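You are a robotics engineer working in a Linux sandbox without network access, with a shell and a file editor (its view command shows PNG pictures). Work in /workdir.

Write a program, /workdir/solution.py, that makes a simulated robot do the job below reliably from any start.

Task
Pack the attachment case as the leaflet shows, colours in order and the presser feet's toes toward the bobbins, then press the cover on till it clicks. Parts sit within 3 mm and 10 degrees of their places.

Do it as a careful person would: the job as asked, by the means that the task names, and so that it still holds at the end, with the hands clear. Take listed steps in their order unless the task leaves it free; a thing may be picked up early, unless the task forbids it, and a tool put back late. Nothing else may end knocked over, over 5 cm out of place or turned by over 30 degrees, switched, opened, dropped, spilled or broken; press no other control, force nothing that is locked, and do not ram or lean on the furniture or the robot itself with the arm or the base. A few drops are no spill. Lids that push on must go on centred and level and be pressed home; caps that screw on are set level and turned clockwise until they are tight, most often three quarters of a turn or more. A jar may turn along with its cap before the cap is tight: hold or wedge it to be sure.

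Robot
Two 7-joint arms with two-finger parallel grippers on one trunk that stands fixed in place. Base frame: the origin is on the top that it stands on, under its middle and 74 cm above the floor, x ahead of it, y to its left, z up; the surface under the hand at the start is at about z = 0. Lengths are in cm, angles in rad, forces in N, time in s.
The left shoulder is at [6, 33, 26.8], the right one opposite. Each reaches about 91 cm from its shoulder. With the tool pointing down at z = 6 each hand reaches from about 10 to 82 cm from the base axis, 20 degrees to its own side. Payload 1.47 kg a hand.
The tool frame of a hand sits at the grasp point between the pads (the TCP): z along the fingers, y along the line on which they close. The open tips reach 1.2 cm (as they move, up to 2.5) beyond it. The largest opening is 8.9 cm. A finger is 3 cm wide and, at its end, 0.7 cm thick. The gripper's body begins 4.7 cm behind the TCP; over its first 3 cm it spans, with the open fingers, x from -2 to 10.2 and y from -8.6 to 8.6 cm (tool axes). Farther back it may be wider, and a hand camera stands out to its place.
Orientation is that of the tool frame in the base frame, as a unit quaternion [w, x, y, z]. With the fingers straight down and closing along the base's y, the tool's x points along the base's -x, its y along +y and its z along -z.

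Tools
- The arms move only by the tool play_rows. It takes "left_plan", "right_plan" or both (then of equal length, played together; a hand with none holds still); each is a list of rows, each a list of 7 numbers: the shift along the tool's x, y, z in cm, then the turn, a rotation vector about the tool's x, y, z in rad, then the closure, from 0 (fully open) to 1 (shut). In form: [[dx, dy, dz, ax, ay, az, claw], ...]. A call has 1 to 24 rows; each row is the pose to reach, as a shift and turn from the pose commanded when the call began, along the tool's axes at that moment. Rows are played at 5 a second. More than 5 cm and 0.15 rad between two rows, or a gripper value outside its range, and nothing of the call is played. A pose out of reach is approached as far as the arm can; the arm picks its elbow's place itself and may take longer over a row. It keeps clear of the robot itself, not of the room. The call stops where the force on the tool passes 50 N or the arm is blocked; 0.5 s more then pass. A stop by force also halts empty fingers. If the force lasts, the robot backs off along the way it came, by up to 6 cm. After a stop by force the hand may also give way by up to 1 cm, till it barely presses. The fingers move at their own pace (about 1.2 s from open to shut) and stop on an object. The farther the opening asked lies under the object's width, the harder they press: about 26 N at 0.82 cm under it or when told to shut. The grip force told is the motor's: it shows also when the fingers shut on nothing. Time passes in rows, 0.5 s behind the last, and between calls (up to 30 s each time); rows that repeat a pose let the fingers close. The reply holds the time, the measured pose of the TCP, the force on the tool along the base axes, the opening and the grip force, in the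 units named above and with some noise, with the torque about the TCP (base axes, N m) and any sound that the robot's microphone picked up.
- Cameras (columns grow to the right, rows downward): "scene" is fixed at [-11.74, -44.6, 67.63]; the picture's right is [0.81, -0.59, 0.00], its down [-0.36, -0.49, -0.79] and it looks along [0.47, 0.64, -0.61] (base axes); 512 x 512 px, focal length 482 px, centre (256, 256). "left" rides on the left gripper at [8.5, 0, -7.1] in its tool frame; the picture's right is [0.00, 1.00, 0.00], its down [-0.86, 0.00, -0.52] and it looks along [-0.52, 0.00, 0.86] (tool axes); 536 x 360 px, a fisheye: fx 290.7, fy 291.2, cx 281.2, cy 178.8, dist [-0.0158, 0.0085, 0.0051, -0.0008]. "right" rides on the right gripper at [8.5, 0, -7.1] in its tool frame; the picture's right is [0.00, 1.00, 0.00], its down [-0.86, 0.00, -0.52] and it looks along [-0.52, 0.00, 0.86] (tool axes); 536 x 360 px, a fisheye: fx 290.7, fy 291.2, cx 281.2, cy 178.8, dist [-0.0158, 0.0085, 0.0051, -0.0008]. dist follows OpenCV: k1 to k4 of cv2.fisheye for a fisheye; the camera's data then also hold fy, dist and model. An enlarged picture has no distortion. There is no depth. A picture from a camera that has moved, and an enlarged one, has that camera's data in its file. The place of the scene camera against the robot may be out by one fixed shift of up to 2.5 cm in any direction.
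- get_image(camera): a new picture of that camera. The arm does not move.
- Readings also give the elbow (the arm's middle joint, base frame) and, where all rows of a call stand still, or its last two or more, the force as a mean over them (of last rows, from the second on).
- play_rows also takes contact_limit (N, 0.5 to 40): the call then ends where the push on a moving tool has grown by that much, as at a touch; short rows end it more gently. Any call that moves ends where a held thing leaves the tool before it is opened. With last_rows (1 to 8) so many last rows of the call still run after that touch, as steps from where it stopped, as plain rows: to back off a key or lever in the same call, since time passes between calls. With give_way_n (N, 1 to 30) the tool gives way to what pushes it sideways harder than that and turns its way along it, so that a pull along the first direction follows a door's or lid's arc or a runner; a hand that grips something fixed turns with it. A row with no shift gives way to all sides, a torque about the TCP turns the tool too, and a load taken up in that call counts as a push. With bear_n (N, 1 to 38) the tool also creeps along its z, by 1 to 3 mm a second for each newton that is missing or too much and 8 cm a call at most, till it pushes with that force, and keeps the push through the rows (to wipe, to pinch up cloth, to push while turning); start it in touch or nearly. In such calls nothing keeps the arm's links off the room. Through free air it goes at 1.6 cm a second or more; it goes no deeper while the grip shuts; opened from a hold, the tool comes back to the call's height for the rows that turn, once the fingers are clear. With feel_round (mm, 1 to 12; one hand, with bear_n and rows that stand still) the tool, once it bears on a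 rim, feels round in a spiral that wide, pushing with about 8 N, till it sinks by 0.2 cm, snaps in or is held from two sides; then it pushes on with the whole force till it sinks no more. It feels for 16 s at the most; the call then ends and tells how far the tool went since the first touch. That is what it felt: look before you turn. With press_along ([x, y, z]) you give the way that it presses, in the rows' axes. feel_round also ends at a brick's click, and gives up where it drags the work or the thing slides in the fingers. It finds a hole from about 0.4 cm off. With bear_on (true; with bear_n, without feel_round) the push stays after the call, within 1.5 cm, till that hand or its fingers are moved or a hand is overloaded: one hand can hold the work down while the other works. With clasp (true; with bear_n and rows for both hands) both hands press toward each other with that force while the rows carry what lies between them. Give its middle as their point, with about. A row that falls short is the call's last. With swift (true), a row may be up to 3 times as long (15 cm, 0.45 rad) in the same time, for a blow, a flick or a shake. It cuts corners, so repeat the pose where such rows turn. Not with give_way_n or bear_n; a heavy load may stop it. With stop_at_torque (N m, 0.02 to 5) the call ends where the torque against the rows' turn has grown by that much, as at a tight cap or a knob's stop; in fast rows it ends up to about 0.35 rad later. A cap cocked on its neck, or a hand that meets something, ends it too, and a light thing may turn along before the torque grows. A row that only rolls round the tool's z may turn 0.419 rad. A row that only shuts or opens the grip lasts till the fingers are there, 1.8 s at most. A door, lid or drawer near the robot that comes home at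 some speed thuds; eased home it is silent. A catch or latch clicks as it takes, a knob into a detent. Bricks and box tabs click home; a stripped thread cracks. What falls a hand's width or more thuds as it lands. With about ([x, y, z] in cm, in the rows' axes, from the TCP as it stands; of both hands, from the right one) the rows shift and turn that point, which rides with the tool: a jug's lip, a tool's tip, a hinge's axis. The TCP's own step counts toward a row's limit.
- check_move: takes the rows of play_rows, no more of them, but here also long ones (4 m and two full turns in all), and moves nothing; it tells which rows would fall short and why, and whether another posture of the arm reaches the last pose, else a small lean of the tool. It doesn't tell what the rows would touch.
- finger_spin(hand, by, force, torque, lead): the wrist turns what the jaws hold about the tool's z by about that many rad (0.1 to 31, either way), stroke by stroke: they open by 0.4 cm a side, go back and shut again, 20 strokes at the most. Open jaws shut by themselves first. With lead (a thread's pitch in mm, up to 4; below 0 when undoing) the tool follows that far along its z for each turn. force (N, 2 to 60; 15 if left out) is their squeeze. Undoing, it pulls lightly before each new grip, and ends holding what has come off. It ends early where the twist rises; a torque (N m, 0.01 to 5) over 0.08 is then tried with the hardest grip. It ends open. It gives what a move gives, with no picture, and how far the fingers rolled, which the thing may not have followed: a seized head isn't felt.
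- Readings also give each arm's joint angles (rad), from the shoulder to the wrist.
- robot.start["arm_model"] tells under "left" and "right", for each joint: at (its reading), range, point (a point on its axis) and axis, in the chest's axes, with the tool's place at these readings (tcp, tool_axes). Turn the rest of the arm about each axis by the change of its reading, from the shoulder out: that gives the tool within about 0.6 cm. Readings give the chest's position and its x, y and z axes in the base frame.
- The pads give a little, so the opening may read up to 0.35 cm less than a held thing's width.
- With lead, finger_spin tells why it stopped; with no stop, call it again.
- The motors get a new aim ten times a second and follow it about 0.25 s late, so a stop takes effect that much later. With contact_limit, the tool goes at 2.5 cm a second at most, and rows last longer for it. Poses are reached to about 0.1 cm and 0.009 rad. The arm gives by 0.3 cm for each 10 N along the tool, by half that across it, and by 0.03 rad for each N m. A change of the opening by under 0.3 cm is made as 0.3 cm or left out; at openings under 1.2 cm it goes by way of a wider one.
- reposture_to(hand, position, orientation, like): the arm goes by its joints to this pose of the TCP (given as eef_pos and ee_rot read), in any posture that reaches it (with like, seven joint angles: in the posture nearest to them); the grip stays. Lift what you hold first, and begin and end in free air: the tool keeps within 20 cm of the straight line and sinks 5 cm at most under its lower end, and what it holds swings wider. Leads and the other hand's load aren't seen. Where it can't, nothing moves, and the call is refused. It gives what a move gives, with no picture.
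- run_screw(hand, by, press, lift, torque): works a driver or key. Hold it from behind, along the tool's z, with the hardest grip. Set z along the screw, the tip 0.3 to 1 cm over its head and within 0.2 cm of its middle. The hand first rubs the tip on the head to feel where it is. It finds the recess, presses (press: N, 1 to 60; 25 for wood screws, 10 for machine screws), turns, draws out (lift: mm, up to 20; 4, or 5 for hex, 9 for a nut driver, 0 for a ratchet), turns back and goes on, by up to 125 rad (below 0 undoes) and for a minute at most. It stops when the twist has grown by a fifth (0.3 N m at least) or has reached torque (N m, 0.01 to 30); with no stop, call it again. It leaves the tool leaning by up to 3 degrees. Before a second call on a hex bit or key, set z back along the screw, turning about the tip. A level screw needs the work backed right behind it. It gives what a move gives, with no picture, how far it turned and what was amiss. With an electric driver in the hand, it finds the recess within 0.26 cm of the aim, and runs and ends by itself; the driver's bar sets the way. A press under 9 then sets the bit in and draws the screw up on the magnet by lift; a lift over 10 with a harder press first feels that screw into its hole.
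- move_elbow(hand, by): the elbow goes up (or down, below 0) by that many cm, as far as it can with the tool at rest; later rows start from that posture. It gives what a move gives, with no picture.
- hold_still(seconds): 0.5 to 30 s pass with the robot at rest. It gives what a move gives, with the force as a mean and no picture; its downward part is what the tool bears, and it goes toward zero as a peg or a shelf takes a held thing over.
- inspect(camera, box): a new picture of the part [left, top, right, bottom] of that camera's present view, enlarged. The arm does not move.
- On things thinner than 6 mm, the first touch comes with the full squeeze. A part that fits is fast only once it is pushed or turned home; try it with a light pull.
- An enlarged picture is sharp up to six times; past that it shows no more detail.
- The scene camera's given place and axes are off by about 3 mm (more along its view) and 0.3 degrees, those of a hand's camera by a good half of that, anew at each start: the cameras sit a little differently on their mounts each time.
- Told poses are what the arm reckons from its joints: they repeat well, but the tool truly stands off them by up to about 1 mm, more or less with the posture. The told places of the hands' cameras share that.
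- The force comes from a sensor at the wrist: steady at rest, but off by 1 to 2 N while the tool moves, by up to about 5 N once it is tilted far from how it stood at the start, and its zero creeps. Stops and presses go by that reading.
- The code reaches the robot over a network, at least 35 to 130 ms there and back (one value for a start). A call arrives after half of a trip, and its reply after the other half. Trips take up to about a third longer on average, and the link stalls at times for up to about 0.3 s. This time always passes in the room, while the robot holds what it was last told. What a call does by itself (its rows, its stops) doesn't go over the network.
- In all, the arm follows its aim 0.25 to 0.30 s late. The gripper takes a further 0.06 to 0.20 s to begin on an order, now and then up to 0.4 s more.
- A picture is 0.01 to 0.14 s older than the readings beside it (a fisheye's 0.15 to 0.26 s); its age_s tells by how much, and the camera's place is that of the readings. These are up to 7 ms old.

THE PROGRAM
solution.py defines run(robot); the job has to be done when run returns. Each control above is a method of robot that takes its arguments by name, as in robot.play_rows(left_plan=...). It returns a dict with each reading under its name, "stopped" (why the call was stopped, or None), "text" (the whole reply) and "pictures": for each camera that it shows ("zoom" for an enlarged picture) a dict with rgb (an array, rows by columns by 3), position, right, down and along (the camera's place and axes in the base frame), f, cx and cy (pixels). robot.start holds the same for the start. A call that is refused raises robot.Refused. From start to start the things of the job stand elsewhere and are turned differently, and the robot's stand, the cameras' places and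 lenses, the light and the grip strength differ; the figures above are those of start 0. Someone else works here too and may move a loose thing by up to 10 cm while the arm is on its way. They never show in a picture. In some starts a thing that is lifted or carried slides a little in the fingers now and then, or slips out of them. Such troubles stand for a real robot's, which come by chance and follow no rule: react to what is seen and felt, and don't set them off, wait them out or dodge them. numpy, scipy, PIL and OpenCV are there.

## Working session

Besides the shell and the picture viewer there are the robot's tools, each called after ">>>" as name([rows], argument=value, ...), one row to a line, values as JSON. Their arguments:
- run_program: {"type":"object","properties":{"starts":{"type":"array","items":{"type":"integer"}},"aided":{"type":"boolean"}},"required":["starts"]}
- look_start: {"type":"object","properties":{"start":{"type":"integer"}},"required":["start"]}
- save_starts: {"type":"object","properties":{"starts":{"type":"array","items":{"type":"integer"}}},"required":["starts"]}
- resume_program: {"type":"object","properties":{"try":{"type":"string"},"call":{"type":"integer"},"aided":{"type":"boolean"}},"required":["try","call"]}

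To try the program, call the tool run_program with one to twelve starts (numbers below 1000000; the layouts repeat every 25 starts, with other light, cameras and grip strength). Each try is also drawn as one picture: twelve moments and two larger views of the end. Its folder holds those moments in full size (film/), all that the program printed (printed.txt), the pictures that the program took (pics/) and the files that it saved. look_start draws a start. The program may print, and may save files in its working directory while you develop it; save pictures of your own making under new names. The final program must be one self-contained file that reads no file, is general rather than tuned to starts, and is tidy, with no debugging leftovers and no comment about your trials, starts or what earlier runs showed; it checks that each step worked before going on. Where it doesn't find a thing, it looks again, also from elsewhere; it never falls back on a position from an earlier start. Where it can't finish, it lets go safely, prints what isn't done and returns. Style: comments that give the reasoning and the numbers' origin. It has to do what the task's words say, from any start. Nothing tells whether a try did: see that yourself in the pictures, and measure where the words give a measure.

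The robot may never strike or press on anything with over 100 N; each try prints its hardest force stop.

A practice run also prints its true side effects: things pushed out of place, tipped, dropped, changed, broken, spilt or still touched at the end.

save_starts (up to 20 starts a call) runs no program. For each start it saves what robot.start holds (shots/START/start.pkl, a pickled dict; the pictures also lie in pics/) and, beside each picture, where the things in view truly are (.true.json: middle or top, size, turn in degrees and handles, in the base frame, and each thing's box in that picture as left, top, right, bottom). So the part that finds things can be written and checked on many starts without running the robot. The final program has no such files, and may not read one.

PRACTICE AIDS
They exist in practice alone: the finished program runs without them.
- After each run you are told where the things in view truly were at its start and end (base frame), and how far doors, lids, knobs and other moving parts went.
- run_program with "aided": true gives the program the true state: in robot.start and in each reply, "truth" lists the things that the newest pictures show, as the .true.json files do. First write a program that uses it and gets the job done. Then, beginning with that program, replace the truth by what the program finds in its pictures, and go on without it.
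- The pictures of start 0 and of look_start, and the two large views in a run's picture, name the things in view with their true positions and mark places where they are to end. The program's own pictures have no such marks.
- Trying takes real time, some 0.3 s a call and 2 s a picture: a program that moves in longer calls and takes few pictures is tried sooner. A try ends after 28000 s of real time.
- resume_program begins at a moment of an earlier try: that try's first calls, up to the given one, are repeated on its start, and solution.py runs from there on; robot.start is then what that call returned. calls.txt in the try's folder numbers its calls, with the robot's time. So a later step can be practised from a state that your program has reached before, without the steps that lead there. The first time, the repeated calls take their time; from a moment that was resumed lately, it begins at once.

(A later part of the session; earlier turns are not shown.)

>>> run_program(starts=[319,320,303,306,309,312,314,321,323,324,315,322])

```text
start 319: the program ran to its end; ended at 618 s after 407 calls; force stops 0; side effects: none; picture: runs/032_start319/film.png
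truly, at the start (base frame, cm): plastic bobbin middle [41.0, -5.5, 0.5], turned 170.0 degrees; plastic bobbin middle [56.4, -9.7, 0.5], turned -25.0 degrees; plastic bobbin middle [20.1, -19.0, 0.5], turned 67.0 degrees; plastic bobbin middle [19.8, 15.1, 0.5], turned -111.0 degrees; bobbin case middle [46.8, -2.5, 0.7], turned -96.0 degrees; bobbin case middle [12.8, 12.6, 0.7], turned 52.0 degrees; zip foot middle [48.0, -18.1, 1.2], turned 171.0 degrees; gliding foot middle [30.0, -8.3, 1.2], turned 95.0 degrees; hemming foot middle [41.9, 1.0, 1.2], turned 89.0 degrees; needle pack middle [32.6, 0.6, 0.8], turned 21.0 degrees; needle pack middle [8.4, 4.6, 0.8], turned -112.0 degrees; oil bottle middle [20.4, 8.6, 2.1], turned 13.0 degrees; seam guide middle [27.7, 35.9, 0.8], turned 152.0 degrees; clear cover middle [28.1, 53.2, 3.5], turned -62.0 degrees; case leaflet middle [56.6, 25.3, 13.3], turned -90.0 degrees; attachment case middle [31.0, 18.5, 1.3], turned -90.0 degrees
truly, at the end (base frame, cm): plastic bobbin middle [26.4, 26.0, 2.1], turned 174.0 degrees; plastic bobbin middle [26.5, 22.4, 2.1], turned 65.0 degrees; plastic bobbin middle [26.5, 18.8, 2.1], turned 71.0 degrees; plastic bobbin middle [26.5, 15.2, 2.1], turned -112.0 degrees; bobbin case middle [30.6, 11.1, 1.9], turned -90.0 degrees; bobbin case middle [26.7, 11.2, 1.9], turned 90.0 degrees; zip foot middle [30.8, 26.3, 2.4], turned -90.0 degrees; gliding foot middle [30.7, 22.7, 2.4], turned -90.0 degrees; hemming foot middle [30.7, 19.1, 2.4], turned -90.0 degrees; needle pack middle [35.4, 24.9, 2.0], turned 90.0 degrees; needle pack middle [35.3, 18.7, 2.0], turned -90.0 degrees; oil bottle middle [35.0, 11.6, 3.3], turned 12.0 degrees; seam guide middle [30.7, 15.1, 2.0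], turned 90.0 degrees; clear cover middle [30.9, 18.5, 4.5], turned -90.0 degrees; winder leaflet middle [37.9, -65.0, 13.3], turned -90.0 degrees; scrap tray middle [14.0, -84.5, 1.3], turned -90.0 degrees
green bobbin: it slipped out of the fingers
All parts are packed, and the cover has clicked home.

start 320: the program ran to its end; ended at 511 s after 372 calls; force stops 0; side effects: none; picture: runs/032_start320/film.png
truly, at the start (base frame, cm): plastic bobbin middle [43.2, -1.8, 0.5], turned 105.0 degrees; plastic bobbin middle [41.3, -21.1, 0.5], turned 96.0 degrees; plastic bobbin middle [22.1, 9.0, 0.5], turned -126.0 degrees; plastic bobbin middle [48.7, 4.4, 0.5], turned 145.0 degrees; bobbin case middle [62.7, -16.8, 0.7], turned -156.0 degrees; bobbin case middle [47.9, 16.6, 0.7], turned 17.0 degrees; zip foot middle [38.9, -12.6, 1.2], turned 0.0 degrees; gliding foot middle [48.5, -0.7, 1.2], turned 112.0 degrees; hemming foot middle [53.6, -24.2, 1.2], turned -44.0 degrees; needle pack middle [26.0, -13.8, 0.8], turned -151.0 degrees; needle pack middle [60.1, -8.6, 0.8], turned -100.0 degrees; oil bottle middle [32.8, -8.8, 2.1], turned 32.0 degrees; seam guide middle [47.5, 27.6, 0.8], turned -179.0 degrees; clear cover middle [25.0, 47.9, 3.5], turned 126.0 degrees; case leaflet middle [62.2, 24.2, 13.3], turned -89.0 degrees; attachment case middle [36.0, 18.5, 1.3], turned -90.0 degrees
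truly, at the end (base frame, cm): plastic bobbin middle [31.4, 26.0, 2.1], turned 105.0 degrees; plastic bobbin middle [31.4, 22.4, 2.1], turned 97.0 degrees; plastic bobbin middle [31.5, 18.8, 2.1], turned -126.0 degrees; plastic bobbin middle [31.5, 15.2, 2.1], turned -125.0 degrees; bobbin case middle [31.7, 11.1, 1.9], turned -90.0 degrees; bobbin case middle [35.6, 11.1, 1.9], turned -90.0 degrees; zip foot middle [35.8, 26.2, 2.4], turned -90.0 degrees; gliding foot middle [35.8, 22.6, 2.4], turned -90.0 degrees; hemming foot middle [35.7, 19.1, 2.4], turned -90.0 degrees; needle pack middle [40.4, 24.9, 2.0], turned -90.0 degrees; needle pack middle [40.3, 18.7, 2.0], turned -90.0 degrees; oil bottle middle [40.0, 11.5, 3.3], turned 32.0 degrees; seam guide middle [35.8, 15.1, 2.0], turned -90.0 degrees; clear cover middle [35.9, 18.5, 4.5], turned 90.0 degrees; winder leaflet middle [42.9, -65.0, 13.3], turned -90.0 degrees; scrap tray middle [19.0, -84.5, 1.3], turned -90.0 degrees
orange needle pack: it slipped out of the fingers
All parts are packed, and the cover has clicked home.

start 303: the program ran to its end; ended at 763 s after 480 calls; force stops 0; side effects: none; picture: runs/032_start303/film.png
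truly, at the start (base frame, cm): plastic bobbin middle [9.2, -19.4, 0.5], turned 35.0 degrees; plastic bobbin middle [36.8, -36.1, 0.5], turned 25.0 degrees; plastic bobbin middle [40.6, -55.4, 0.5], turned -89.0 degrees; plastic bobbin middle [54.4, -36.9, 0.5], turned -165.0 degrees; bobbin case middle [19.3, -41.0, 0.7], turned 99.0 degrees; bobbin case middle [40.0, -44.4, 0.7], turned 173.0 degrees; zip foot middle [31.5, -38.8, 1.2], turned -19.0 degrees; gliding foot middle [22.7, -34.6, 1.2], turned -65.0 degrees; hemming foot middle [49.5, -34.7, 1.2], turned -122.0 degrees; needle pack middle [33.6, -29.1, 0.8], turned 101.0 degrees; needle pack middle [18.7, -2.3, 0.8], turned -136.0 degrees; oil bottle middle [14.6, -21.0, 2.1], turned -59.0 degrees; seam guide middle [25.5, -50.9, 0.8], turned -115.0 degrees; clear cover middle [20.0, 14.5, 3.5], turned 23.0 degrees; case leaflet middle [52.8, -6.6, 13.3], turned -83.0 degrees; attachment case middle [31.0, -11.5, 1.3], turned -90.0 degrees
truly, at the end (base frame, cm): plastic bobbin middle [26.5, -4.0, 2.1], turned 15.0 degrees; plastic bobbin middle [26.5, -7.7, 2.1], turned 113.0 degrees; plastic bobbin middle [26.5, -11.2, 2.1], turned 1.0 degrees; plastic bobbin middle [26.6, -14.8, 2.1], turned -66.0 degrees; bobbin case middle [30.8, -18.9, 1.9], turned 90.0 degrees; bobbin case middle [26.7, -18.9, 1.9], turned -90.0 degrees; zip foot middle [30.8, -3.8, 2.4], turned -90.0 degrees; gliding foot middle [30.8, -7.4, 2.4], turned -90.0 degrees; hemming foot middle [30.8, -11.0, 2.4], turned -90.0 degrees; needle pack middle [35.4, -5.1, 2.0], turned -90.0 degrees; needle pack middle [35.4, -11.3, 2.0], turned -90.0 degrees; oil bottle middle [35.1, -18.5, 3.3], turned -59.0 degrees; seam guide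 middle [30.9, -15.0, 2.0], turned -90.0 degrees; clear cover middle [31.0, -11.5, 4.5], turned -90.0 degrees; winder leaflet middle [37.9, -95.0, 13.3], turned -90.0 degrees
cover: it slipped out of the fingers
All parts are packed, and the cover has clicked home.

start 306: the program ran to its end; ended at 693 s after 464 calls; force stops 0; side effects: none; picture: runs/032_start306/film.png
truly, at the start (base frame, cm): plastic bobbin middle [20.5, -29.7, 0.5], turned -63.0 degrees; plastic bobbin middle [43.0, -11.9, 0.5], turned -100.0 degrees; plastic bobbin middle [40.8, -19.8, 0.5], turned 74.0 degrees; plastic bobbin middle [47.4, -14.5, 0.5], turned -74.0 degrees; bobbin case middle [37.6, -9.7, 0.7], turned -4.0 degrees; bobbin case middle [24.0, -21.1, 0.7], turned 65.0 degrees; zip foot middle [9.8, -4.4, 1.2], turned -120.0 degrees; gliding foot middle [14.4, -14.1, 1.2], turned -160.0 degrees; hemming foot middle [35.8, -23.2, 1.2], turned -85.0 degrees; needle pack middle [30.9, -17.4, 0.8], turned 173.0 degrees; needle pack middle [38.1, 9.8, 0.8], turned 113.0 degrees; oil bottle middle [8.1, -17.4, 2.1], turned 43.0 degrees; seam guide middle [32.1, -7.3, 0.8], turned -75.0 degrees; clear cover middle [27.3, 43.9, 3.5], turned -179.0 degrees; case leaflet middle [51.9, 12.5, 13.3], turned -90.0 degrees; attachment case middle [26.0, 8.5, 1.3], turned -90.0 degrees
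truly, at the end (base frame, cm): plastic bobbin middle [21.5, 16.1, 2.1], turned -63.0 degrees; plastic bobbin middle [21.5, 12.4, 2.1], turned -99.0 degrees; plastic bobbin middle [21.5, 8.8, 2.1], turned 73.0 degrees; plastic bobbin middle [21.5, 5.2, 2.1], turned -73.0 degrees; bobbin case middle [25.7, 1.1, 1.9], turned 90.0 degrees; bobbin case middle [21.7, 1.1, 1.9], turned 90.0 degrees; zip foot middle [25.7, 16.3, 2.4], turned -90.0 degrees; gliding foot middle [25.8, 12.7, 2.4], turned -90.0 degrees; hemming foot middle [25.8, 9.0, 2.4], turned -90.0 degrees; needle pack middle [30.3, 15.0, 2.0], turned -90.0 degrees; needle pack middle [30.3, 8.7, 2.0], turned 90.0 degrees; oil bottle middle [30.0, 1.6, 3.3], turned 44.0 degrees; seam guide middle [25.8, 5.2, 2.0], turned -90.0 degrees; clear cover middle [26.0, 8.5, 4.5], turned 90.0 degrees; winder leaflet middle [32.9, -75.0, 13.3], turned -90.0 degrees
seam guide: it has turned in the fingers
seam guide: the jaws did not close on it as they should
All parts are packed, and the cover has clicked home.

start 309: the program ran to its end; ended at 666 s after 453 calls; force stops 0; side effects: none; picture: runs/032_start309/film.png
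truly, at the start (base frame, cm): plastic bobbin middle [30.6, -41.2, 0.5], turned -51.0 degrees; plastic bobbin middle [37.7, -3.1, 0.5], turned -25.0 degrees; plastic bobbin middle [14.8, -40.0, 0.5], turned 151.0 degrees; plastic bobbin middle [2.8, -12.7, 0.5], turned 163.0 degrees; bobbin case middle [33.9, -16.6, 0.7], turned 23.0 degrees; bobbin case middle [10.1, -9.7, 0.7], turned 3.0 degrees; zip foot middle [40.9, -30.9, 1.2], turned -124.0 degrees; gliding foot middle [37.7, -12.0, 1.2], turned -131.0 degrees; hemming foot middle [8.6, -17.1, 1.2], turned -14.0 degrees; needle pack middle [29.4, -29.7, 0.8], turned 162.0 degrees; needle pack middle [16.0, -12.3, 0.8], turned 163.0 degrees; oil bottle middle [48.8, -32.5, 2.1], turned 160.0 degrees; seam guide middle [26.8, -18.2, 0.8], turned -166.0 degrees; clear cover middle [28.2, 29.0, 3.5], turned 163.0 degrees; case leaflet middle [52.4, 7.2, 13.3], turned -89.0 degrees; attachment case middle [26.0, 3.5, 1.3], turned -90.0 degrees
truly, at the end (base frame, cm): plastic bobbin middle [21.5, 10.9, 2.1], turned 23.0 degrees; plastic bobbin middle [21.5, 7.3, 2.1], turned -112.0 degrees; plastic bobbin middle [21.5, 3.8, 2.1], turned -118.0 degrees; plastic bobbin middle [21.5, 0.1, 2.1], turned -113.0 degrees; bobbin case middle [25.7, -4.0, 1.9], turned 90.0 degrees; bobbin case middle [21.7, -4.0, 1.9], turned 90.0 degrees; zip foot middle [25.7, 11.1, 2.4], turned -90.0 degrees; gliding foot middle [25.8, 7.6, 2.4], turned -90.0 degrees; hemming foot middle [25.8, 3.9, 2.4], turned -90.0 degrees; needle pack middle [30.4, 9.9, 2.0], turned -90.0 degrees; needle pack middle [30.4, 3.6, 2.0], turned 90.0 degrees; oil bottle middle [30.0, -3.6, 3.3], turned 160.0 degrees; seam guide middle [25.8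, 0.0, 2.0], turned -90.0 degrees; clear cover middle [26.0, 3.5, 4.5], turned 90.0 degrees; winder leaflet middle [32.9, -80.0, 13.3], turned -90.0 degrees
red bobbin: the jaws did not close on it as they should
All parts are packed, and the cover has clicked home.

start 312: the program ran to its end; ended at 668 s after 473 calls; force stops 0; side effects: none; picture: runs/032_start312/film.png
truly, at the start (base frame, cm): plastic bobbin middle [11.5, 4.4, 0.5], turned -3.0 degrees; plastic bobbin middle [38.0, 4.0, 0.5], turned 49.0 degrees; plastic bobbin middle [32.4, -16.3, 0.5], turned -135.0 degrees; plastic bobbin middle [38.6, -31.1, 0.5], turned -132.0 degrees; bobbin case middle [26.7, -33.1, 0.7], turned 82.0 degrees; bobbin case middle [37.3, 22.7, 0.7], turned -63.0 degrees; zip foot middle [29.9, -11.0, 1.2], turned 175.0 degrees; gliding foot middle [20.8, -3.1, 1.2], turned -148.0 degrees; hemming foot middle [25.4, -1.5, 1.2], turned 10.0 degrees; needle pack middle [28.1, -27.5, 0.8], turned 23.0 degrees; needle pack middle [51.0, -18.3, 0.8], turned 170.0 degrees; oil bottle middle [22.2, -8.8, 2.1], turned 78.0 degrees; seam guide middle [38.6, -11.0, 0.8], turned 96.0 degrees; clear cover middle [23.0, 38.9, 3.5], turned 108.0 degrees; case leaflet middle [52.6, 16.8, 13.3], turned -92.0 degrees; winder leaflet middle [32.9, -70.0, 13.3], turned -90.0 degrees
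truly, at the end (base frame, cm): plastic bobbin middle [21.5, 21.0, 2.1], turned -2.0 degrees; plastic bobbin middle [21.5, 17.4, 2.1], turned -41.0 degrees; plastic bobbin middle [21.4, 13.8, 2.1], turned -135.0 degrees; plastic bobbin middle [21.5, 10.2, 2.1], turned -42.0 degrees; bobbin case middle [21.7, 6.0, 1.9], turned 91.0 degrees; bobbin case middle [25.7, 6.1, 1.9], turned -90.0 degrees; zip foot middle [25.8, 21.2, 2.4], turned -90.0 degrees; gliding foot middle [25.8, 17.6, 2.4], turned -90.0 degrees; hemming foot middle [25.8, 14.0, 2.4], turned -90.0 degrees; needle pack middle [30.4, 19.9, 2.0], turned 90.0 degrees; needle pack middle [30.4, 13.7, 2.0], turned -90.0 degrees; oil bottle middle [30.0, 6.5, 3.3], turned 78.0 degrees; seam guide middle [25.8, 10.0, 2.0], turned 90.0 degrees; clear cover middle [26.0, 13.4, 4.5], turned 90.0 degrees; winder leaflet middle [32.9, -70.0, 13.3], turned -90.0 degrees; case leaflet middle [52.6, 16.8, 13.3], turned -92.0 degrees
zip foot: it slipped out of the fingers
hemming foot: it slipped out of the fingers
purple needle pack: it does not go into its seat
All parts are packed, and the cover has clicked home.

start 314: the program ran to its end; ended at 675 s after 448 calls; force stops 0; side effects: none; picture: runs/032_start314/film.png
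truly, at the start (base frame, cm): plastic bobbin middle [26.2, -3.0, 0.5], turned -59.0 degrees; plastic bobbin middle [37.0, -18.6, 0.5], turned 60.0 degrees; plastic bobbin middle [20.5, -4.9, 0.5], turned 140.0 degrees; plastic bobbin middle [30.5, -12.4, 0.5], turned 10.0 degrees; bobbin case middle [41.3, -9.5, 0.7], turned -73.0 degrees; bobbin case middle [56.5, -7.5, 0.7], turned 53.0 degrees; zip foot middle [5.3, 23.2, 1.2], turned 69.0 degrees; gliding foot middle [42.6, -0.6, 1.2], turned -142.0 degrees; hemming foot middle [49.0, -12.5, 1.2], turned 20.0 degrees; needle pack middle [52.6, 0.6, 0.8], turned 78.0 degrees; needle pack middle [35.6, -0.6, 0.8], turned -40.0 degrees; oil bottle middle [22.5, 1.8, 2.1], turned 34.0 degrees; seam guide middle [24.2, -13.6, 0.8], turned -3.0 degrees; clear cover middle [20.5, 50.8, 3.5], turned -50.0 degrees; case leaflet middle [51.5, 32.5, 13.3], turned -86.0 degrees; attachment case middle [26.0, 23.5, 1.3], turned -90.0 degrees
truly, at the end (base frame, cm): plastic bobbin middle [21.5, 31.0, 2.1], turned -59.0 degrees; plastic bobbin middle [21.5, 27.4, 2.1], turned 151.0 degrees; plastic bobbin middle [21.5, 23.8, 2.1], turned 141.0 degrees; plastic bobbin middle [21.5, 20.2, 2.1], turned 10.0 degrees; bobbin case middle [25.8, 16.2, 1.9], turned -90.0 degrees; bobbin case middle [21.7, 16.1, 1.9], turned 90.0 degrees; zip foot middle [25.8, 31.2, 2.4], turned -90.0 degrees; gliding foot middle [25.9, 27.6, 2.4], turned -90.0 degrees; hemming foot middle [25.8, 24.1, 2.4], turned -90.0 degrees; needle pack middle [30.3, 29.9, 2.0], turned 90.0 degrees; needle pack middle [30.5, 23.7, 2.0], turned -90.0 degrees; oil bottle middle [30.0, 16.5, 3.3], turned 34.0 degrees; seam guide middle [25.8, 20.1, 2.0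], turned 90.0 degrees; clear cover middle [26.0, 23.5, 4.5], turned -90.0 degrees; winder leaflet middle [32.9, -60.0, 13.3], turned -90.0 degrees; case leaflet middle [51.5, 32.5, 13.3], turned -86.0 degrees
hemming foot: it slipped out of the fingers
All parts are packed, and the cover has clicked home.

start 321: the program ran to its end; ended at 66 s after 48 calls; force stops 0; side effects: none; picture: runs/032_start321/film.png
truly, at the start (base frame, cm): plastic bobbin middle [21.9, -19.1, 0.5], turned 105.0 degrees; plastic bobbin middle [44.2, -30.4, 0.5], turned 74.0 degrees; plastic bobbin middle [64.3, -44.0, 0.5], turned 113.0 degrees; plastic bobbin middle [15.5, -28.7, 0.5], turned -155.0 degrees; bobbin case middle [38.6, -64.5, 0.7], turned -13.0 degrees; bobbin case middle [20.8, -49.8, 0.7], turned 99.0 degrees; zip foot middle [47.9, -25.8, 1.2], turned -123.0 degrees; gliding foot middle [24.5, -9.3, 1.2], turned 138.0 degrees; hemming foot middle [28.6, -35.0, 1.2], turned 123.0 degrees; needle pack middle [40.4, -57.6, 0.8], turned 64.0 degrees; needle pack middle [32.9, -41.3, 0.8], turned -10.0 degrees; oil bottle middle [50.5, -31.7, 2.1], turned -31.0 degrees; seam guide middle [38.3, -33.5, 0.8], turned 127.0 degrees; clear cover middle [19.9, 7.2, 3.5], turned 11.0 degrees; case leaflet middle [57.3, -0.3, 13.3], turned -84.0 degrees; attachment case middle [36.0, -16.5, 1.3], turned -90.0 degrees
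truly, at the end (base frame, cm): plastic bobbin middle [21.9, -19.1, 0.5], turned 105.0 degrees; plastic bobbin middle [44.2, -30.4, 0.5], turned 74.0 degrees; plastic bobbin middle [64.3, -44.0, 0.5], turned 113.0 degrees; plastic bobbin middle [15.5, -28.7, 0.5], turned -155.0 degrees; bobbin case middle [38.6, -64.5, 0.7], turned -13.0 degrees; bobbin case middle [20.8, -49.8, 0.7], turned 99.0 degrees; zip foot middle [47.9, -25.8, 1.2], turned -123.0 degrees; gliding foot middle [24.5, -9.3, 1.2], turned 138.0 degrees; hemming foot middle [28.6, -35.0, 1.2], turned 123.0 degrees; needle pack middle [40.4, -57.6, 0.8], turned 64.0 degrees; needle pack middle [32.9, -41.3, 0.8], turned -10.0 degrees; oil bottle middle [50.5, -31.7, 2.1], turned -31.0 degrees; seam guide middle [38.3, -33.5, 0.8], turned 127.0 degrees; clear cover middle [19.9, 7.2, 3.5], turned 11.0 degrees; case leaflet middle [57.3, -0.3, 13.3], turned -84.0 degrees; felt washer middle [5.5, -83.2, 1.9], turned -90.0 degrees
Given up: the move was stopped: stopped in row 19 (left hand): the arm was blocked (forearm on something outside); the commanded pose is now the measured one
Not done: red bobbin, yellow bobbin, green bobbin, blue bobbin, zip foot, gliding foot, hemming foot, bobbin case, bobbin case, orange needle pack, purple needle pack, oil bottle, seam guide, cover

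start 323: the program ran to its end; ended at 550 s after 361 calls; force stops 0; side effects: none; picture: runs/032_start323/film.png
truly, at the start (base frame, cm): plastic bobbin middle [23.6, -57.3, 0.5], turned -33.0 degrees; plastic bobbin middle [62.9, -42.1, 0.5], turned 154.0 degrees; plastic bobbin middle [23.9, -52.8, 0.5], turned -74.0 degrees; plastic bobbin middle [35.4, -37.4, 0.5], turned -176.0 degrees; bobbin case middle [40.4, -45.7, 0.7], turned 140.0 degrees; bobbin case middle [64.0, -37.1, 0.7], turned 89.0 degrees; zip foot middle [41.7, -33.8, 1.2], turned 51.0 degrees; gliding foot middle [45.2, -46.0, 1.2], turned -142.0 degrees; hemming foot middle [33.5, -48.5, 1.2], turned 13.0 degrees; needle pack middle [57.5, -43.0, 0.8], turned -179.0 degrees; needle pack middle [21.3, -29.0, 0.8], turned 151.0 degrees; oil bottle middle [40.4, -2.2, 2.1], turned -32.0 degrees; seam guide middle [50.6, -35.7, 0.8], turned -133.0 degrees; clear cover middle [18.1, 9.8, 3.5], turned 15.0 degrees; case leaflet middle [60.2, -7.6, 13.3], turned -90.0 degrees; attachment case middle [36.0, -16.5, 1.3], turned -90.0 degrees
truly, at the end (base frame, cm): plastic bobbin middle [31.4, -9.1, 2.1], turned 57.0 degrees; plastic bobbin middle [31.5, -12.6, 2.1], turned -159.0 degrees; plastic bobbin middle [31.4, -16.3, 2.1], turned 18.0 degrees; plastic bobbin middle [31.4, -19.8, 2.1], turned -176.0 degrees; bobbin case middle [35.6, -23.9, 1.9], turned 90.0 degrees; bobbin case middle [31.6, -23.9, 1.9], turned 90.0 degrees; zip foot middle [35.7, -8.8, 2.4], turned -90.0 degrees; gliding foot middle [35.7, -12.4, 2.4], turned -90.0 degrees; hemming foot middle [35.7, -16.0, 2.4], turned -90.0 degrees; needle pack middle [40.4, -10.1, 2.0], turned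 -90.0 degrees; needle pack middle [40.3, -16.4, 2.0], turned 90.0 degrees; oil bottle middle [40.0, -23.6, 3.3], turned -32.0 degrees; seam guide middle [35.7, -20.0, 2.0], turned -90.0 degrees; clear cover middle [35.9, -16.6, 4.5], turned -90.0 degrees; felt washer middle [5.5, -83.2, 1.9], turned -90.0 degrees
yellow bobbin: no way was found to carry it
bobbin case: the jaws did not close on it as they should
All parts are packed, and the cover has clicked home.

start 324: the program ran to its end; ended at 607 s after 406 calls; force stops 0; side effects: none; picture: runs/032_start324/film.png
truly, at the start (base frame, cm): plastic bobbin middle [40.0, -15.1, 0.5], turned -138.0 degrees; plastic bobbin middle [15.0, -4.5, 0.5], turned -113.0 degrees; plastic bobbin middle [37.5, 5.7, 0.5], turned -63.0 degrees; plastic bobbin middle [17.2, -29.2, 0.5], turned 63.0 degrees; bobbin case middle [36.3, -9.4, 0.7], turned -103.0 degrees; bobbin case middle [26.8, -23.6, 0.7], turned 0.0 degrees; zip foot middle [32.1, -33.8, 1.2], turned 172.0 degrees; gliding foot middle [38.1, -21.4, 1.2], turned -64.0 degrees; hemming foot middle [29.4, -6.5, 1.2], turned -35.0 degrees; needle pack middle [23.3, -12.5, 0.8], turned -120.0 degrees; needle pack middle [7.9, -2.4, 0.8], turned -65.0 degrees; oil bottle middle [25.3, -37.8, 2.1], turned 132.0 degrees; seam guide middle [10.7, 6.4, 0.8], turned 140.0 degrees; clear cover middle [29.1, 37.3, 3.5], turned 115.0 degrees; case leaflet middle [52.4, 11.9, 13.3], turned -91.0 degrees; attachment case middle [26.0, 8.5, 1.3], turned -90.0 degrees
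truly, at the end (base frame, cm): plastic bobbin middle [21.5, 16.1, 2.1], turned -138.0 degrees; plastic bobbin middle [21.5, 12.5, 2.1], turned -113.0 degrees; plastic bobbin middle [21.5, 8.9, 2.1], turned -157.0 degrees; plastic bobbin middle [21.5, 5.2, 2.1], turned 156.0 degrees; bobbin case middle [25.7, 1.1, 1.9], turned -90.0 degrees; bobbin case middle [21.7, 1.1, 1.9], turned 90.0 degrees; zip foot middle [25.7, 16.2, 2.4], turned -90.0 degrees; gliding foot middle [25.7, 12.6, 2.4], turned -90.0 degrees; hemming foot middle [25.8, 9.0, 2.4], turned -90.0 degrees; needle pack middle [30.4, 14.9, 2.0], turned -90.0 degrees; needle pack middle [30.4, 8.7, 2.0], turned -90.0 degrees; oil bottle middle [30.0, 1.6, 3.3], turned 132.0 degrees; seam guide middle [25.8, 5.1, 2.0], turned 90.0 degrees; clear cover middle [26.0, 8.5, 4.5], turned 90.0 degrees; winder leaflet middle [32.9, -75.0, 13.3], turned -90.0 degrees
All parts are packed, and the cover has clicked home.

start 315: the program ran to its end; ended at 682 s after 451 calls; force stops 0; side effects: none; picture: runs/032_start315/film.png
truly, at the start (base frame, cm): plastic bobbin middle [43.2, -17.5, 0.5], turned 134.0 degrees; plastic bobbin middle [31.9, -3.1, 0.5], turned -164.0 degrees; plastic bobbin middle [15.5, 4.2, 0.5], turned -33.0 degrees; plastic bobbin middle [23.9, 6.9, 0.5], turned 150.0 degrees; bobbin case middle [38.4, 7.5, 0.7], turned 86.0 degrees; bobbin case middle [48.7, 13.4, 0.7], turned 97.0 degrees; zip foot middle [20.7, -3.9, 1.2], turned 137.0 degrees; gliding foot middle [49.1, 35.1, 1.2], turned 73.0 degrees; hemming foot middle [46.9, 6.6, 1.2], turned -1.0 degrees; needle pack middle [33.3, 4.8, 0.8], turned 98.0 degrees; needle pack middle [49.6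, -10.4, 0.8], turned -46.0 degrees; oil bottle middle [14.3, 16.4, 2.1], turned 176.0 degrees; seam guide middle [60.1, -10.9, 0.8], turned 127.0 degrees; clear cover middle [27.5, 52.3, 3.5], turned -44.0 degrees; attachment case middle [36.0, 23.5, 1.3], turned -90.0 degrees; case leaflet middle [63.2, 25.4, 13.3], turned -90.0 degrees
truly, at the end (base frame, cm): plastic bobbin middle [31.5, 31.0, 2.1], turned -143.0 degrees; plastic bobbin middle [31.5, 27.4, 2.1], turned -67.0 degrees; plastic bobbin middle [31.5, 23.8, 2.1], turned 57.0 degrees; plastic bobbin middle [31.5, 20.2, 2.1], turned -111.0 degrees; bobbin case middle [35.7, 16.1, 1.9], turned 90.0 degrees; bobbin case middle [31.7, 16.2, 1.9], turned 90.0 degrees; zip foot middle [35.8, 31.2, 2.4], turned -90.0 degrees; gliding foot middle [35.8, 27.6, 2.4], turned -90.0 degrees; hemming foot middle [35.8, 24.0, 2.4], turned -90.0 degrees; needle pack middle [40.4, 29.9, 2.0], turned 90.0 degrees; needle pack middle [40.4, 23.7, 2.0], turned -90.0 degrees; oil bottle middle [40.0, 16.5, 3.3], turned 176.0 degrees; seam guide middle [35.8, 20.1, 2.0], turned 90.0 degrees; clear cover middle [36.0, 23.5, 4.5], turned -90.0 degrees; winder leaflet middle [42.9, -60.0, 13.3], turned -90.0 degrees; scrap tray middle [19.0, -79.5, 1.3], turned -90.0 degrees
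All parts are packed, and the cover has clicked home.

start 322: the program ran to its end; ended at 822 s after 541 calls; force stops 0; side effects: none; picture: runs/032_start322/film.png
truly, at the start (base frame, cm): plastic bobbin middle [25.5, 14.6, 0.5], turned -100.0 degrees; plastic bobbin middle [22.6, 19.5, 0.5], turned -33.0 degrees; plastic bobbin middle [21.2, -18.9, 0.5], turned -125.0 degrees; plastic bobbin middle [34.3, 6.6, 0.5], turned -56.0 degrees; bobbin case middle [62.6, -6.8, 0.7], turned -16.0 degrees; bobbin case middle [32.5, -4.6, 0.7], turned 78.0 degrees; zip foot middle [58.9, -18.3, 1.2], turned -49.0 degrees; gliding foot middle [56.4, -6.3, 1.2], turned 166.0 degrees; hemming foot middle [44.1, -12.6, 1.2], turned 170.0 degrees; needle pack middle [47.1, -1.1, 0.8], turned 175.0 degrees; needle pack middle [51.6, -7.7, 0.8], turned -59.0 degrees; oil bottle middle [22.7, -6.6, 2.1], turned -32.0 degrees; seam guide middle [41.5, 3.3, 0.8], turned 163.0 degrees; clear cover middle [22.8, 49.2, 3.5], turned 41.0 degrees; attachment case middle [36.0, 23.5, 1.3], turned -90.0 degrees; case leaflet middle [61.2, 23.4, 13.3], turned -86.0 degrees
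truly, at the end (base frame, cm): plastic bobbin middle [31.5, 31.1, 2.1], turned -100.0 degrees; plastic bobbin middle [31.4, 27.5, 2.1], turned -82.0 degrees; plastic bobbin middle [31.4, 23.9, 2.1], turned -124.0 degrees; plastic bobbin middle [31.5, 20.3, 2.1], turned -56.0 degrees; bobbin case middle [31.6, 16.2, 1.9], turned 90.0 degrees; bobbin case middle [35.6, 16.2, 1.9], turned 90.0 degrees; zip foot middle [35.8, 31.3, 2.4], turned -90.0 degrees; gliding foot middle [35.7, 27.7, 2.4], turned -90.0 degrees; hemming foot middle [35.7, 24.0, 2.4], turned -90.0 degrees; needle pack middle [40.4, 30.0, 2.0], turned -90.0 degrees; needle pack middle [40.4, 23.7, 2.0], turned -90.0 degrees; oil bottle middle [39.9, 16.6, 3.3], turned -32.0 degrees; seam guide middle [35.7, 20.2, 2.0], turned -90.0 degrees; clear cover middle [35.9, 23.6, 4.5], turned -90.0 degrees; winder leaflet middle [42.9, -60.0, 13.3], turned -90.0 degrees; scrap tray middle [19.0, -79.5, 1.3], turned -90.0 degrees
yellow bobbin: the jaws did not close on it as they should
All parts are packed, and the cover has clicked home.
```

```bash
cd /workdir && ls runs/032_start321 && cat runs/032_start321/log.txt | cut -c1-260 && cat runs/032_start321/calls.txt | cut -c1-200 | tail -30
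```

```text
calls.txt
film
film.png
log.txt
pics
printed.txt
solution.py
z.pkl
   6.1 walls left [ -inf -109.] [73.5 48.5]
   9.8 spot case 0.75877994 [ 36.  -16.5]
   9.8 case fit 4 0.84 [ 35.962 -16.49    0.372] [-0.001  0.008  0.   ]
   9.8 cover fit 0.82 [19.991  7.159  0.531] [-0.002  0.006  0.187]
   9.8 speck [ 33.  -41.5   0.8] zip foot 0.17 gliding foot 0.09 bobbin case 0.05 purple needle pack 0.60 seam guide 0.07
   9.8 speck [ 41.  -56.5   0.8] red bobbin 0.24 yellow bobbin 0.24 zip foot 0.20 gliding foot 0.08 hemming foot 0.40 bobbin case 0.07 orange needle pack 0.69 oil bottle 0.26 seam guide 0.22
   9.8 speck [ 50.5 -32.    0.8] orange needle pack 0.21 red bobbin 0.00 yellow bobbin 0.22 hemming foot 0.32 oil bottle 0.84
   9.8 speck [ 28.5 -35.    0.8] oil bottle 0.21 orange needle pack 0.24 yellow bobbin 0.27 zip foot 0.12 gliding foot 0.06 hemming foot 0.70 bobbin case 0.01 seam guide 0.07
   9.8 speck [ 21.5 -19.    0.8] orange needle pack 0.17 red bobbin 0.89 zip foot 0.18 gliding foot 0.18 bobbin case 0.01 seam guide 0.09
   9.8 speck [ 44.  -30.5   0.8] oil bottle 0.17 hemming foot 0.19 orange needle pack 0.14 yellow bobbin 0.86 zip foot 0.13 gliding foot 0.12 bobbin case 0.01 seam guide 0.05
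   9.8 speck [ 64.  -43.5   0.8] green bobbin 0.92
   9.8 speck [ 38.5 -33.5   0.8] zip foot 0.29 gliding foot 0.31 bobbin case 0.28 seam guide 0.76
   9.8 speck [ 21.  -49.5   0.8] seam guide 0.27 zip foot 0.16 gliding foot 0.21 bobbin case 0.82
   9.8 speck [ 47.5 -25.5   0.8] bobbin case 0.26 seam guide 0.32 zip foot 0.74 gliding foot 0.46
   9.8 speck [24.  -9.5  0.8] bobbin case 0.33 seam guide 0.39 zip foot 0.42 gliding foot 0.71
  23.7 elbow right 0.76 0.00 [-1.182 -0.394  0.579] [-0.468 -0.318  0.016] [-0.011 -0.005  0.006]
  32.6 walls right [ -inf -109.] [73.5 48.5]
  35.1 elbow right 0.68 0.00 [ 0.248 -0.386 -0.555] [-0.461 -0.319  0.009] [-0.006 -0.013  0.001]
  38.6 speck [ 39.  -64.5   0.8] bobbin case 0.76 seam guide 0.32 zip foot 0.35 gliding foot 0.34
  38.6 rollout failed ('room', array([-2.7, 25.3, 34.2]), array([7., 7., 7.]))
  38.6 rollout failed ('room', array([-1.7, 25.3, 34.2]), array([7., 7., 7.]))
  38.6 rollout failed ('room', array([-3.5, 25.3, 34.2]), array([7., 7., 7.]))
  38.6 rollout failed ('room', array([-2.7, 25.3, 34.2]), array([7., 7., 7.]))
  38.6 rollout failed ('room', array([-3.1, 25.3, 33.6]), array([7., 7., 7.]))
  38.6 rollout failed ('room', array([-2.1, 25.3, 33.7]), array([7., 7., 7.]))
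  38.6 rollout failed ('room', array([-3.8, 25.3, 33.7]), array([7., 7., 7.]))
  38.6 rollout failed ('room', array([-3.1, 25.3, 33.7]), array([7., 7., 7.]))
  38.6 rollout failed ('room', array([-2.4, 25.3, 34.2]), array([7., 7., 7.]))
  38.6 rollout failed ('room', array([-1.5, 25.3, 34.2]), array([7., 7., 7.]))
  38.6 no route left [45.8 -6.8 36. ] [34. 23. 36.] [ 0.81   0.183  0.04   1.48  -0.157  1.344  0.874]
  38.6 rollout failed ('room', array([-4. , 25.3, 34.2]), array([7., 7., 7.]))
  38.6 rollout failed ('room', array([-5. , 25.3, 34. ]), array([7., 7., 7.]))
  38.6 rollout failed ('room', array([-3.5, 25.3, 34.2]), array([7., 7., 7.]))
  38.6 rollout failed ('room', array([-6.2, 25.3, 27.4]), array([7., 7., 7.]))
  38.6 rollout failed ('room', array([-1.2, 25.3, 34.2]), array([7., 7., 7.]))
  38.6 rollout failed ('room', array([-5.7, 25.3, 33.6]), array([7., 7., 7.]))
  38.6 rollout failed ('room', array([-4.8, 25.3, 34.2]), array([7., 7., 7.]))
  38.6 rollout failed ('room', array([ 1.3, 25.3, 34.2]), array([7., 7., 7.]))
  38.6 rollout failed ('room', array([-7.4, 25.3, 27. ]), array([7., 7., 7.]))
  38.6 rollout failed ('room', array([ 0.1, 25.3, 34.2]), array([7., 7., 7.]))
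  38.6 no route left [45.8 -6.8 36. ] [34. 23. 36.] [ 0.81   0.183  0.04   1.48  -0.157  1.344  0.874]
  38.6 rollout failed ('room', array([ 4. , 25.3, 34.2]), array([7., 7., 7.]))
  38.6 rollout failed ('room', array([ 4.2, 25.3, 32.9]), array([7., 7., 7.]))
  38.6 rollout failed ('room', array([ 3.7, 25.3, 34.2]), array([7., 7., 7.]))
  38.6 rollout failed ('room', array([ 2.6, 25.3, 34.2]), array([7., 7., 7.]))
  38.6 rollout failed ('room', array([ 2.7, 25.3, 30.8]), array([7., 7., 7.]))
  38.6 rollout failed ('room', array([ 4.2, 25.3, 34.2]), array([7., 7., 7.]))
  38.6 rollout failed ('room', array([ 4.4, 25.3, 34.2]), array([7., 7., 7.]))
  38.6 rollout failed ('room', array([ 5.4, 25.3, 34.2]), array([7., 7., 7.]))
  38.6 rollout failed ('room', array([ 3.3, 25.3, 26.7]), array([7., 7., 7.]))
  38.6 rollout failed ('room', array([ 2.7, 25.3, 25.2]), array([7., 7., 7.]))
  38.6 no route left [45.8 -6.8 36. ] [34. 23. 36.] [ 0.81   0.183  0.04   1.48  -0.157  1.344  0.874]
  38.6 rollout failed ('room', array([ 4.4, 25.3, 34.2]), array([7., 7., 7.]))
  38.6 rollout failed ('room', array([ 4.9, 25.3, 34.2]), array([7., 7., 7.]))
  38.6 rollout failed ('room', array([ 4.2, 25.3, 34.2]), array([7., 7., 7.]))
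  38.6 rollout failed ('room', array([ 4.5, 25.3, 34.2]), array([7., 7., 7.]))
  38.6 rollout failed ('room', array([ 3.5, 25.3, 34.2]), array([7., 7., 7.]))
  38.6 rollout failed ('room', array([ 3.3, 25.3, 34.2]), array([7., 7., 7.]))
  38.6 rollout failed ('room', array([ 3.7, 25.3, 34.2]), array([7., 7., 7.]))
  38.6 rollout failed ('room', array([ 2.4, 25.3, 34.2]), array([7., 7., 7.]))
  38.6 rollout failed ('room', array([ 4.9, 25.3, 34.2]), array([7., 7., 7.]))
  38.6 rollout failed ('room', array([ 5.2, 25.3, 34.2]), array([7., 7., 7.]))
  38.6 no route left [45.8 -6.8 36. ] [50. 24. 36.] [ 0.81   0.183  0.04   1.48  -0.157  1.344  0.874]
  38.6 rollout failed ('room', array([ 6. , 25.3, 34.2]), array([7., 7., 7.]))
  38.6 rollout failed ('room', array([ 2.4, 25.3, 34.2]), array([7., 7., 7.]))
  44.8 rollout failed ('room', array([ 5.3, 25.3, 45.3]), array([6.3, 7. , 7. ]))
  44.8 rollout failed ('room', array([ 5.7, 25.3, 45.6]), array([6.3, 7. , 7. ]))
  44.8 rollout failed ('room', array([ 0.8, 25.3, 45.2]), array([6.3, 7. , 7. ]))
  44.8 rollout failed ('room', array([ 5.6, 25.3, 43.1]), array([6.3, 7. , 7. ]))
  44.8 rollout failed ('room', array([ 1.4, 25.3, 44.7]), array([6.3, 7. , 7. ]))
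  44.8 rollout failed ('room', array([ 1.8, 25.3, 44.4]), array([6.3, 7. , 7. ]))
  44.8 rollout failed ('room', array([ 6. , 25.3, 45.1]), array([6.3, 7. , 7. ]))
  44.8 rollout failed ('room', array([ 5.2, 25.3, 44.7]), array([6.3, 7. , 7. ]))
  44.8 rollout failed ('room', array([ 6.1, 25.3, 45.5]), array([6.3, 7. , 7. ]))
  44.8 rollout failed ('room', array([ 5. , 25.3, 42.4]), array([6.3, 7. , 7. ]))
  44.8 no route left [49.9 24.  36. ] [34. 23. 36.] [ 0.335 -0.14  -0.264  1.845  0.265  1.414 -1.534]
  44.8 rollout failed ('room', array([ 2.8, 25.3, 45.6]), array([6.3, 7. , 7. ]))
  44.8 rollout failed ('room', array([ 2.7, 25.3, 45.6]), array([6.3, 7. , 7. ]))
  44.8 rollout failed ('room', array([ 3. , 25.3, 45.6]), array([6.3, 7. , 7. ]))
  44.8 rollout failed ('room', array([ 2.8, 25.3, 45.6]), array([6.3, 7. , 7. ]))
  44.8 rollout failed ('room', array([ 2.7, 25.3, 45.6]), array([6.3, 7. , 7. ]))
  44.8 rollout failed ('room', array([ 2.6, 25.3, 45.6]), array([6.3, 7. , 7. ]))
  44.8 rollout failed ('room', array([ 2.9, 25.3, 45.6]), array([6.3, 7. , 7. ]))
  44.8 rollout failed ('room', array([ 2.7, 25.3, 45.6]), array([6.3, 7. , 7. ]))
  44.8 rollout failed ('room', array([ 3. , 25.3, 45.6]), array([6.3, 7. , 7. ]))
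  44.8 rollout failed ('room', array([ 2.8, 25.3, 45.6]), array([6.3, 7. , 7. ]))
  44.8 no route left [49.9 24.  36. ] [34. 23. 36.] [ 0.335 -0.14  -0.264  1.845  0.265  1.414 -1.534]
  44.8 rollout failed ('room', array([ 3.4, 25.3, 44.1]), array([6.3, 7. , 7. ]))
  44.8 rollout failed ('room', array([ 3.7, 25.3, 44.3]), array([6.3, 7. , 7. ]))
  44.8 rollout failed ('room', array([ 4.3, 25.3, 43. ]), array([6.3, 7. , 7. ]))
  44.8 rollout failed ('room', array([ 4.3, 25.3, 40.9]), array([6.3, 7. , 7. ]))
  44.8 rollout failed ('room', array([ 5.6, 25.3, 42.1]), array([6.3, 7. , 7. ]))
  44.8 rollout failed ('room', array([ 2.3, 25.3, 44.2]), array([6.3, 7. , 7. ]))
  44.8 rollout failed ('room', array([ 3.2, 25.3, 43.2]), array([6.3, 7. , 7. ]))
  53.0 leaflet 0.8250768 [47.664 -1.462] -83.55689765966346
  55.0 elbow left 0.26 0.00 [ 0.241 -0.513  0.23 ] [ 0.565 -0.494 -0.005] [ 0.011 -0.015  0.   ]
  55.0 rollout failed ('room', array([-7.2, 25.3, 46.5, 33.4]), array([3.5, 7. , 7. , 7. ]))
  55.0 rollout failed ('room', array([-7.2, 25.3, 46.5, 33.4]), array([3.5, 7. , 7. , 7. ]))
  55.0 rollout failed ('room', array([-7.2, 25.3, 46.5, 33.4]), array([3.5, 7. , 7. , 7. ]))
  55.0 rollout failed ('room', array([-7.2, 25.3, 46.5, 33.4]), array([3.5, 7. , 7. , 7. ]))
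  55.0 rollout failed ('room', array([-7.9, 25.3, 43.8, 33.4]), array([3.5, 7. , 7. , 7. ]))
  55.0 rollout failed ('room', array([-6. , 25.3, 47.2, 30.5]), array([3.5, 7. , 7. , 7. ]))
  55.0 rollout failed ('room', array([-7.3, 25.3, 43.8, 33.4]), array([3.5, 7. , 7. , 7. ]))
  55.0 rollout failed ('room', array([-5.2, 25.3, 46.5, 31.9]), array([3.5, 7. , 7. , 7. ]))
  55.0 rollout failed ('room', array([-4.5, 25.3, 47. , 26.1]), array([3.5, 7. , 7. , 7. ]))
  55.0 rollout failed ('room', array([-9.4, 25.3, 45.1, 33.4]), array([3.5, 7. , 7. , 7. ]))
  55.0 no route left [34. 23. 36.] [34. 23. 36.] [ 0.565 -0.494 -0.005  2.126 -0.255  1.669  2.124]
  55.0 rollout failed ('room', array([-6.7, 25.3, 46.1, 33.4]), array([3.5, 7. , 7. , 7. ]))
  55.0 rollout failed ('room', array([-6.7, 25.3, 46.1, 33.4]), array([3.5, 7. , 7. , 7. ]))
  55.0 rollout failed ('room', array([-6.7, 25.3, 46.1, 33.4]), array([3.5, 7. , 7. , 7. ]))
  55.0 rollout failed ('room', array([-6.7, 25.3, 46.1, 33.4]), array([3.5, 7. , 7. , 7. ]))
  55.0 rollout failed ('room', array([-10.4,  25.3,  44.6,  33.4]), array([3.5, 7. , 7. , 7. ]))
  55.0 rollout failed ('room', array([-3.7, 25.3, 45.8, 31.6]), array([3.5, 7. , 7. , 7. ]))
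  55.0 rollout failed ('room', array([-13.1,  25.3,  43. ,  33.4]), array([3.5, 7. , 7. , 7. ]))
  55.0 rollout failed ('room', array([-1.9, 25.3, 45.7, 26.8]), array([3.5, 7. , 7. , 7. ]))
  55.0 rollout failed ('room', array([-8.7, 25.3, 43.9, 33.4]), array([3.5, 7. , 7. , 7. ]))
  55.0 rollout failed ('room', array([-5.2, 25.3, 45.8, 29.9]), array([3.5, 7. , 7. , 7. ]))
  55.0 no route left [34. 23. 36.] [34. 23. 36.] [ 0.565 -0.494 -0.005  2.126 -0.255  1.669  2.124]
  55.0 rollout failed ('room', array([ 1.8, 25.3, 47.2, 26.5]), array([3.5, 7. , 7. , 7. ]))
  55.0 rollout failed ('room', array([ 0.5, 25.3, 47.1, 26.5]), array([3.5, 7. , 7. , 7. ]))
  55.0 rollout failed ('room', array([ 2.5, 25.3, 45.2, 26.5]), array([3.5, 7. , 7. , 7. ]))
  55.0 rollout failed ('room', array([ 3.3, 25.3, 40.8, 26.5]), array([3.5, 7. , 7. , 7. ]))
  55.0 rollout failed ('room', array([-4.5, 25.3, 46.2, 26.5]), array([3.5, 7. , 7. , 7. ]))
  55.0 rollout failed ('room', array([-4.3, 25.3, 46.1, 26.5]), array([3.5, 7. , 7. , 7. ]))
  55.0 rollout failed ('room', array([ 3.2, 25.3, 46.5, 26.5]), array([3.5, 7. , 7. , 7. ]))
  55.0 rollout failed ('room', array([-0.9, 25.3, 47. , 26.5]), array([3.5, 7. , 7. , 7. ]))
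  60.4 left STOP stopped in row 19 (left hand): the arm was blocked (forearm on something outside); the commanded pose is now the measured one HEARD None at [49.84 23.76 36.03] gap 8.88 F [-0.2 -0.1  0.2]
  61.7 elbow left 0.21 0.00 [ 0.641 -0.353 -0.326] [ 0.239 -0.332  0.007] [ 0.021  0.014 -0.014]
  63.1 parked left [45.79 28.95 36.07] -0.1
  65.9 parked right [ 27.61 -66.61  35.97] -1.0
19 18.5 s inspect
20 19.4 s inspect
21 20.4 s inspect
22 22.5 s reposture_to
23 23.7 s reposture_to
24 23.9 s check_move
25 28.5 s play_rows
26 32.6 s play_rows
27 32.7 s get_image
28 33.9 s reposture_to
29 35.1 s reposture_to
30 35.2 s check_move
31 38.6 s play_rows
32 38.9 s get_image
33 39.1 s inspect
34 41.2 s check_move
35 44.8 s play_rows
36 44.9 s get_image
37 45.9 s check_move
38 50.5 s play_rows
39 53.0 s play_rows
40 53.1 s get_image
41 55.0 s reposture_to
42 56.0 s check_move
43 60.4 s play_rows
44 61.7 s reposture_to
45 61.8 s check_move
46 63.1 s play_rows
47 63.3 s check_move
48 65.9 s play_rows
```

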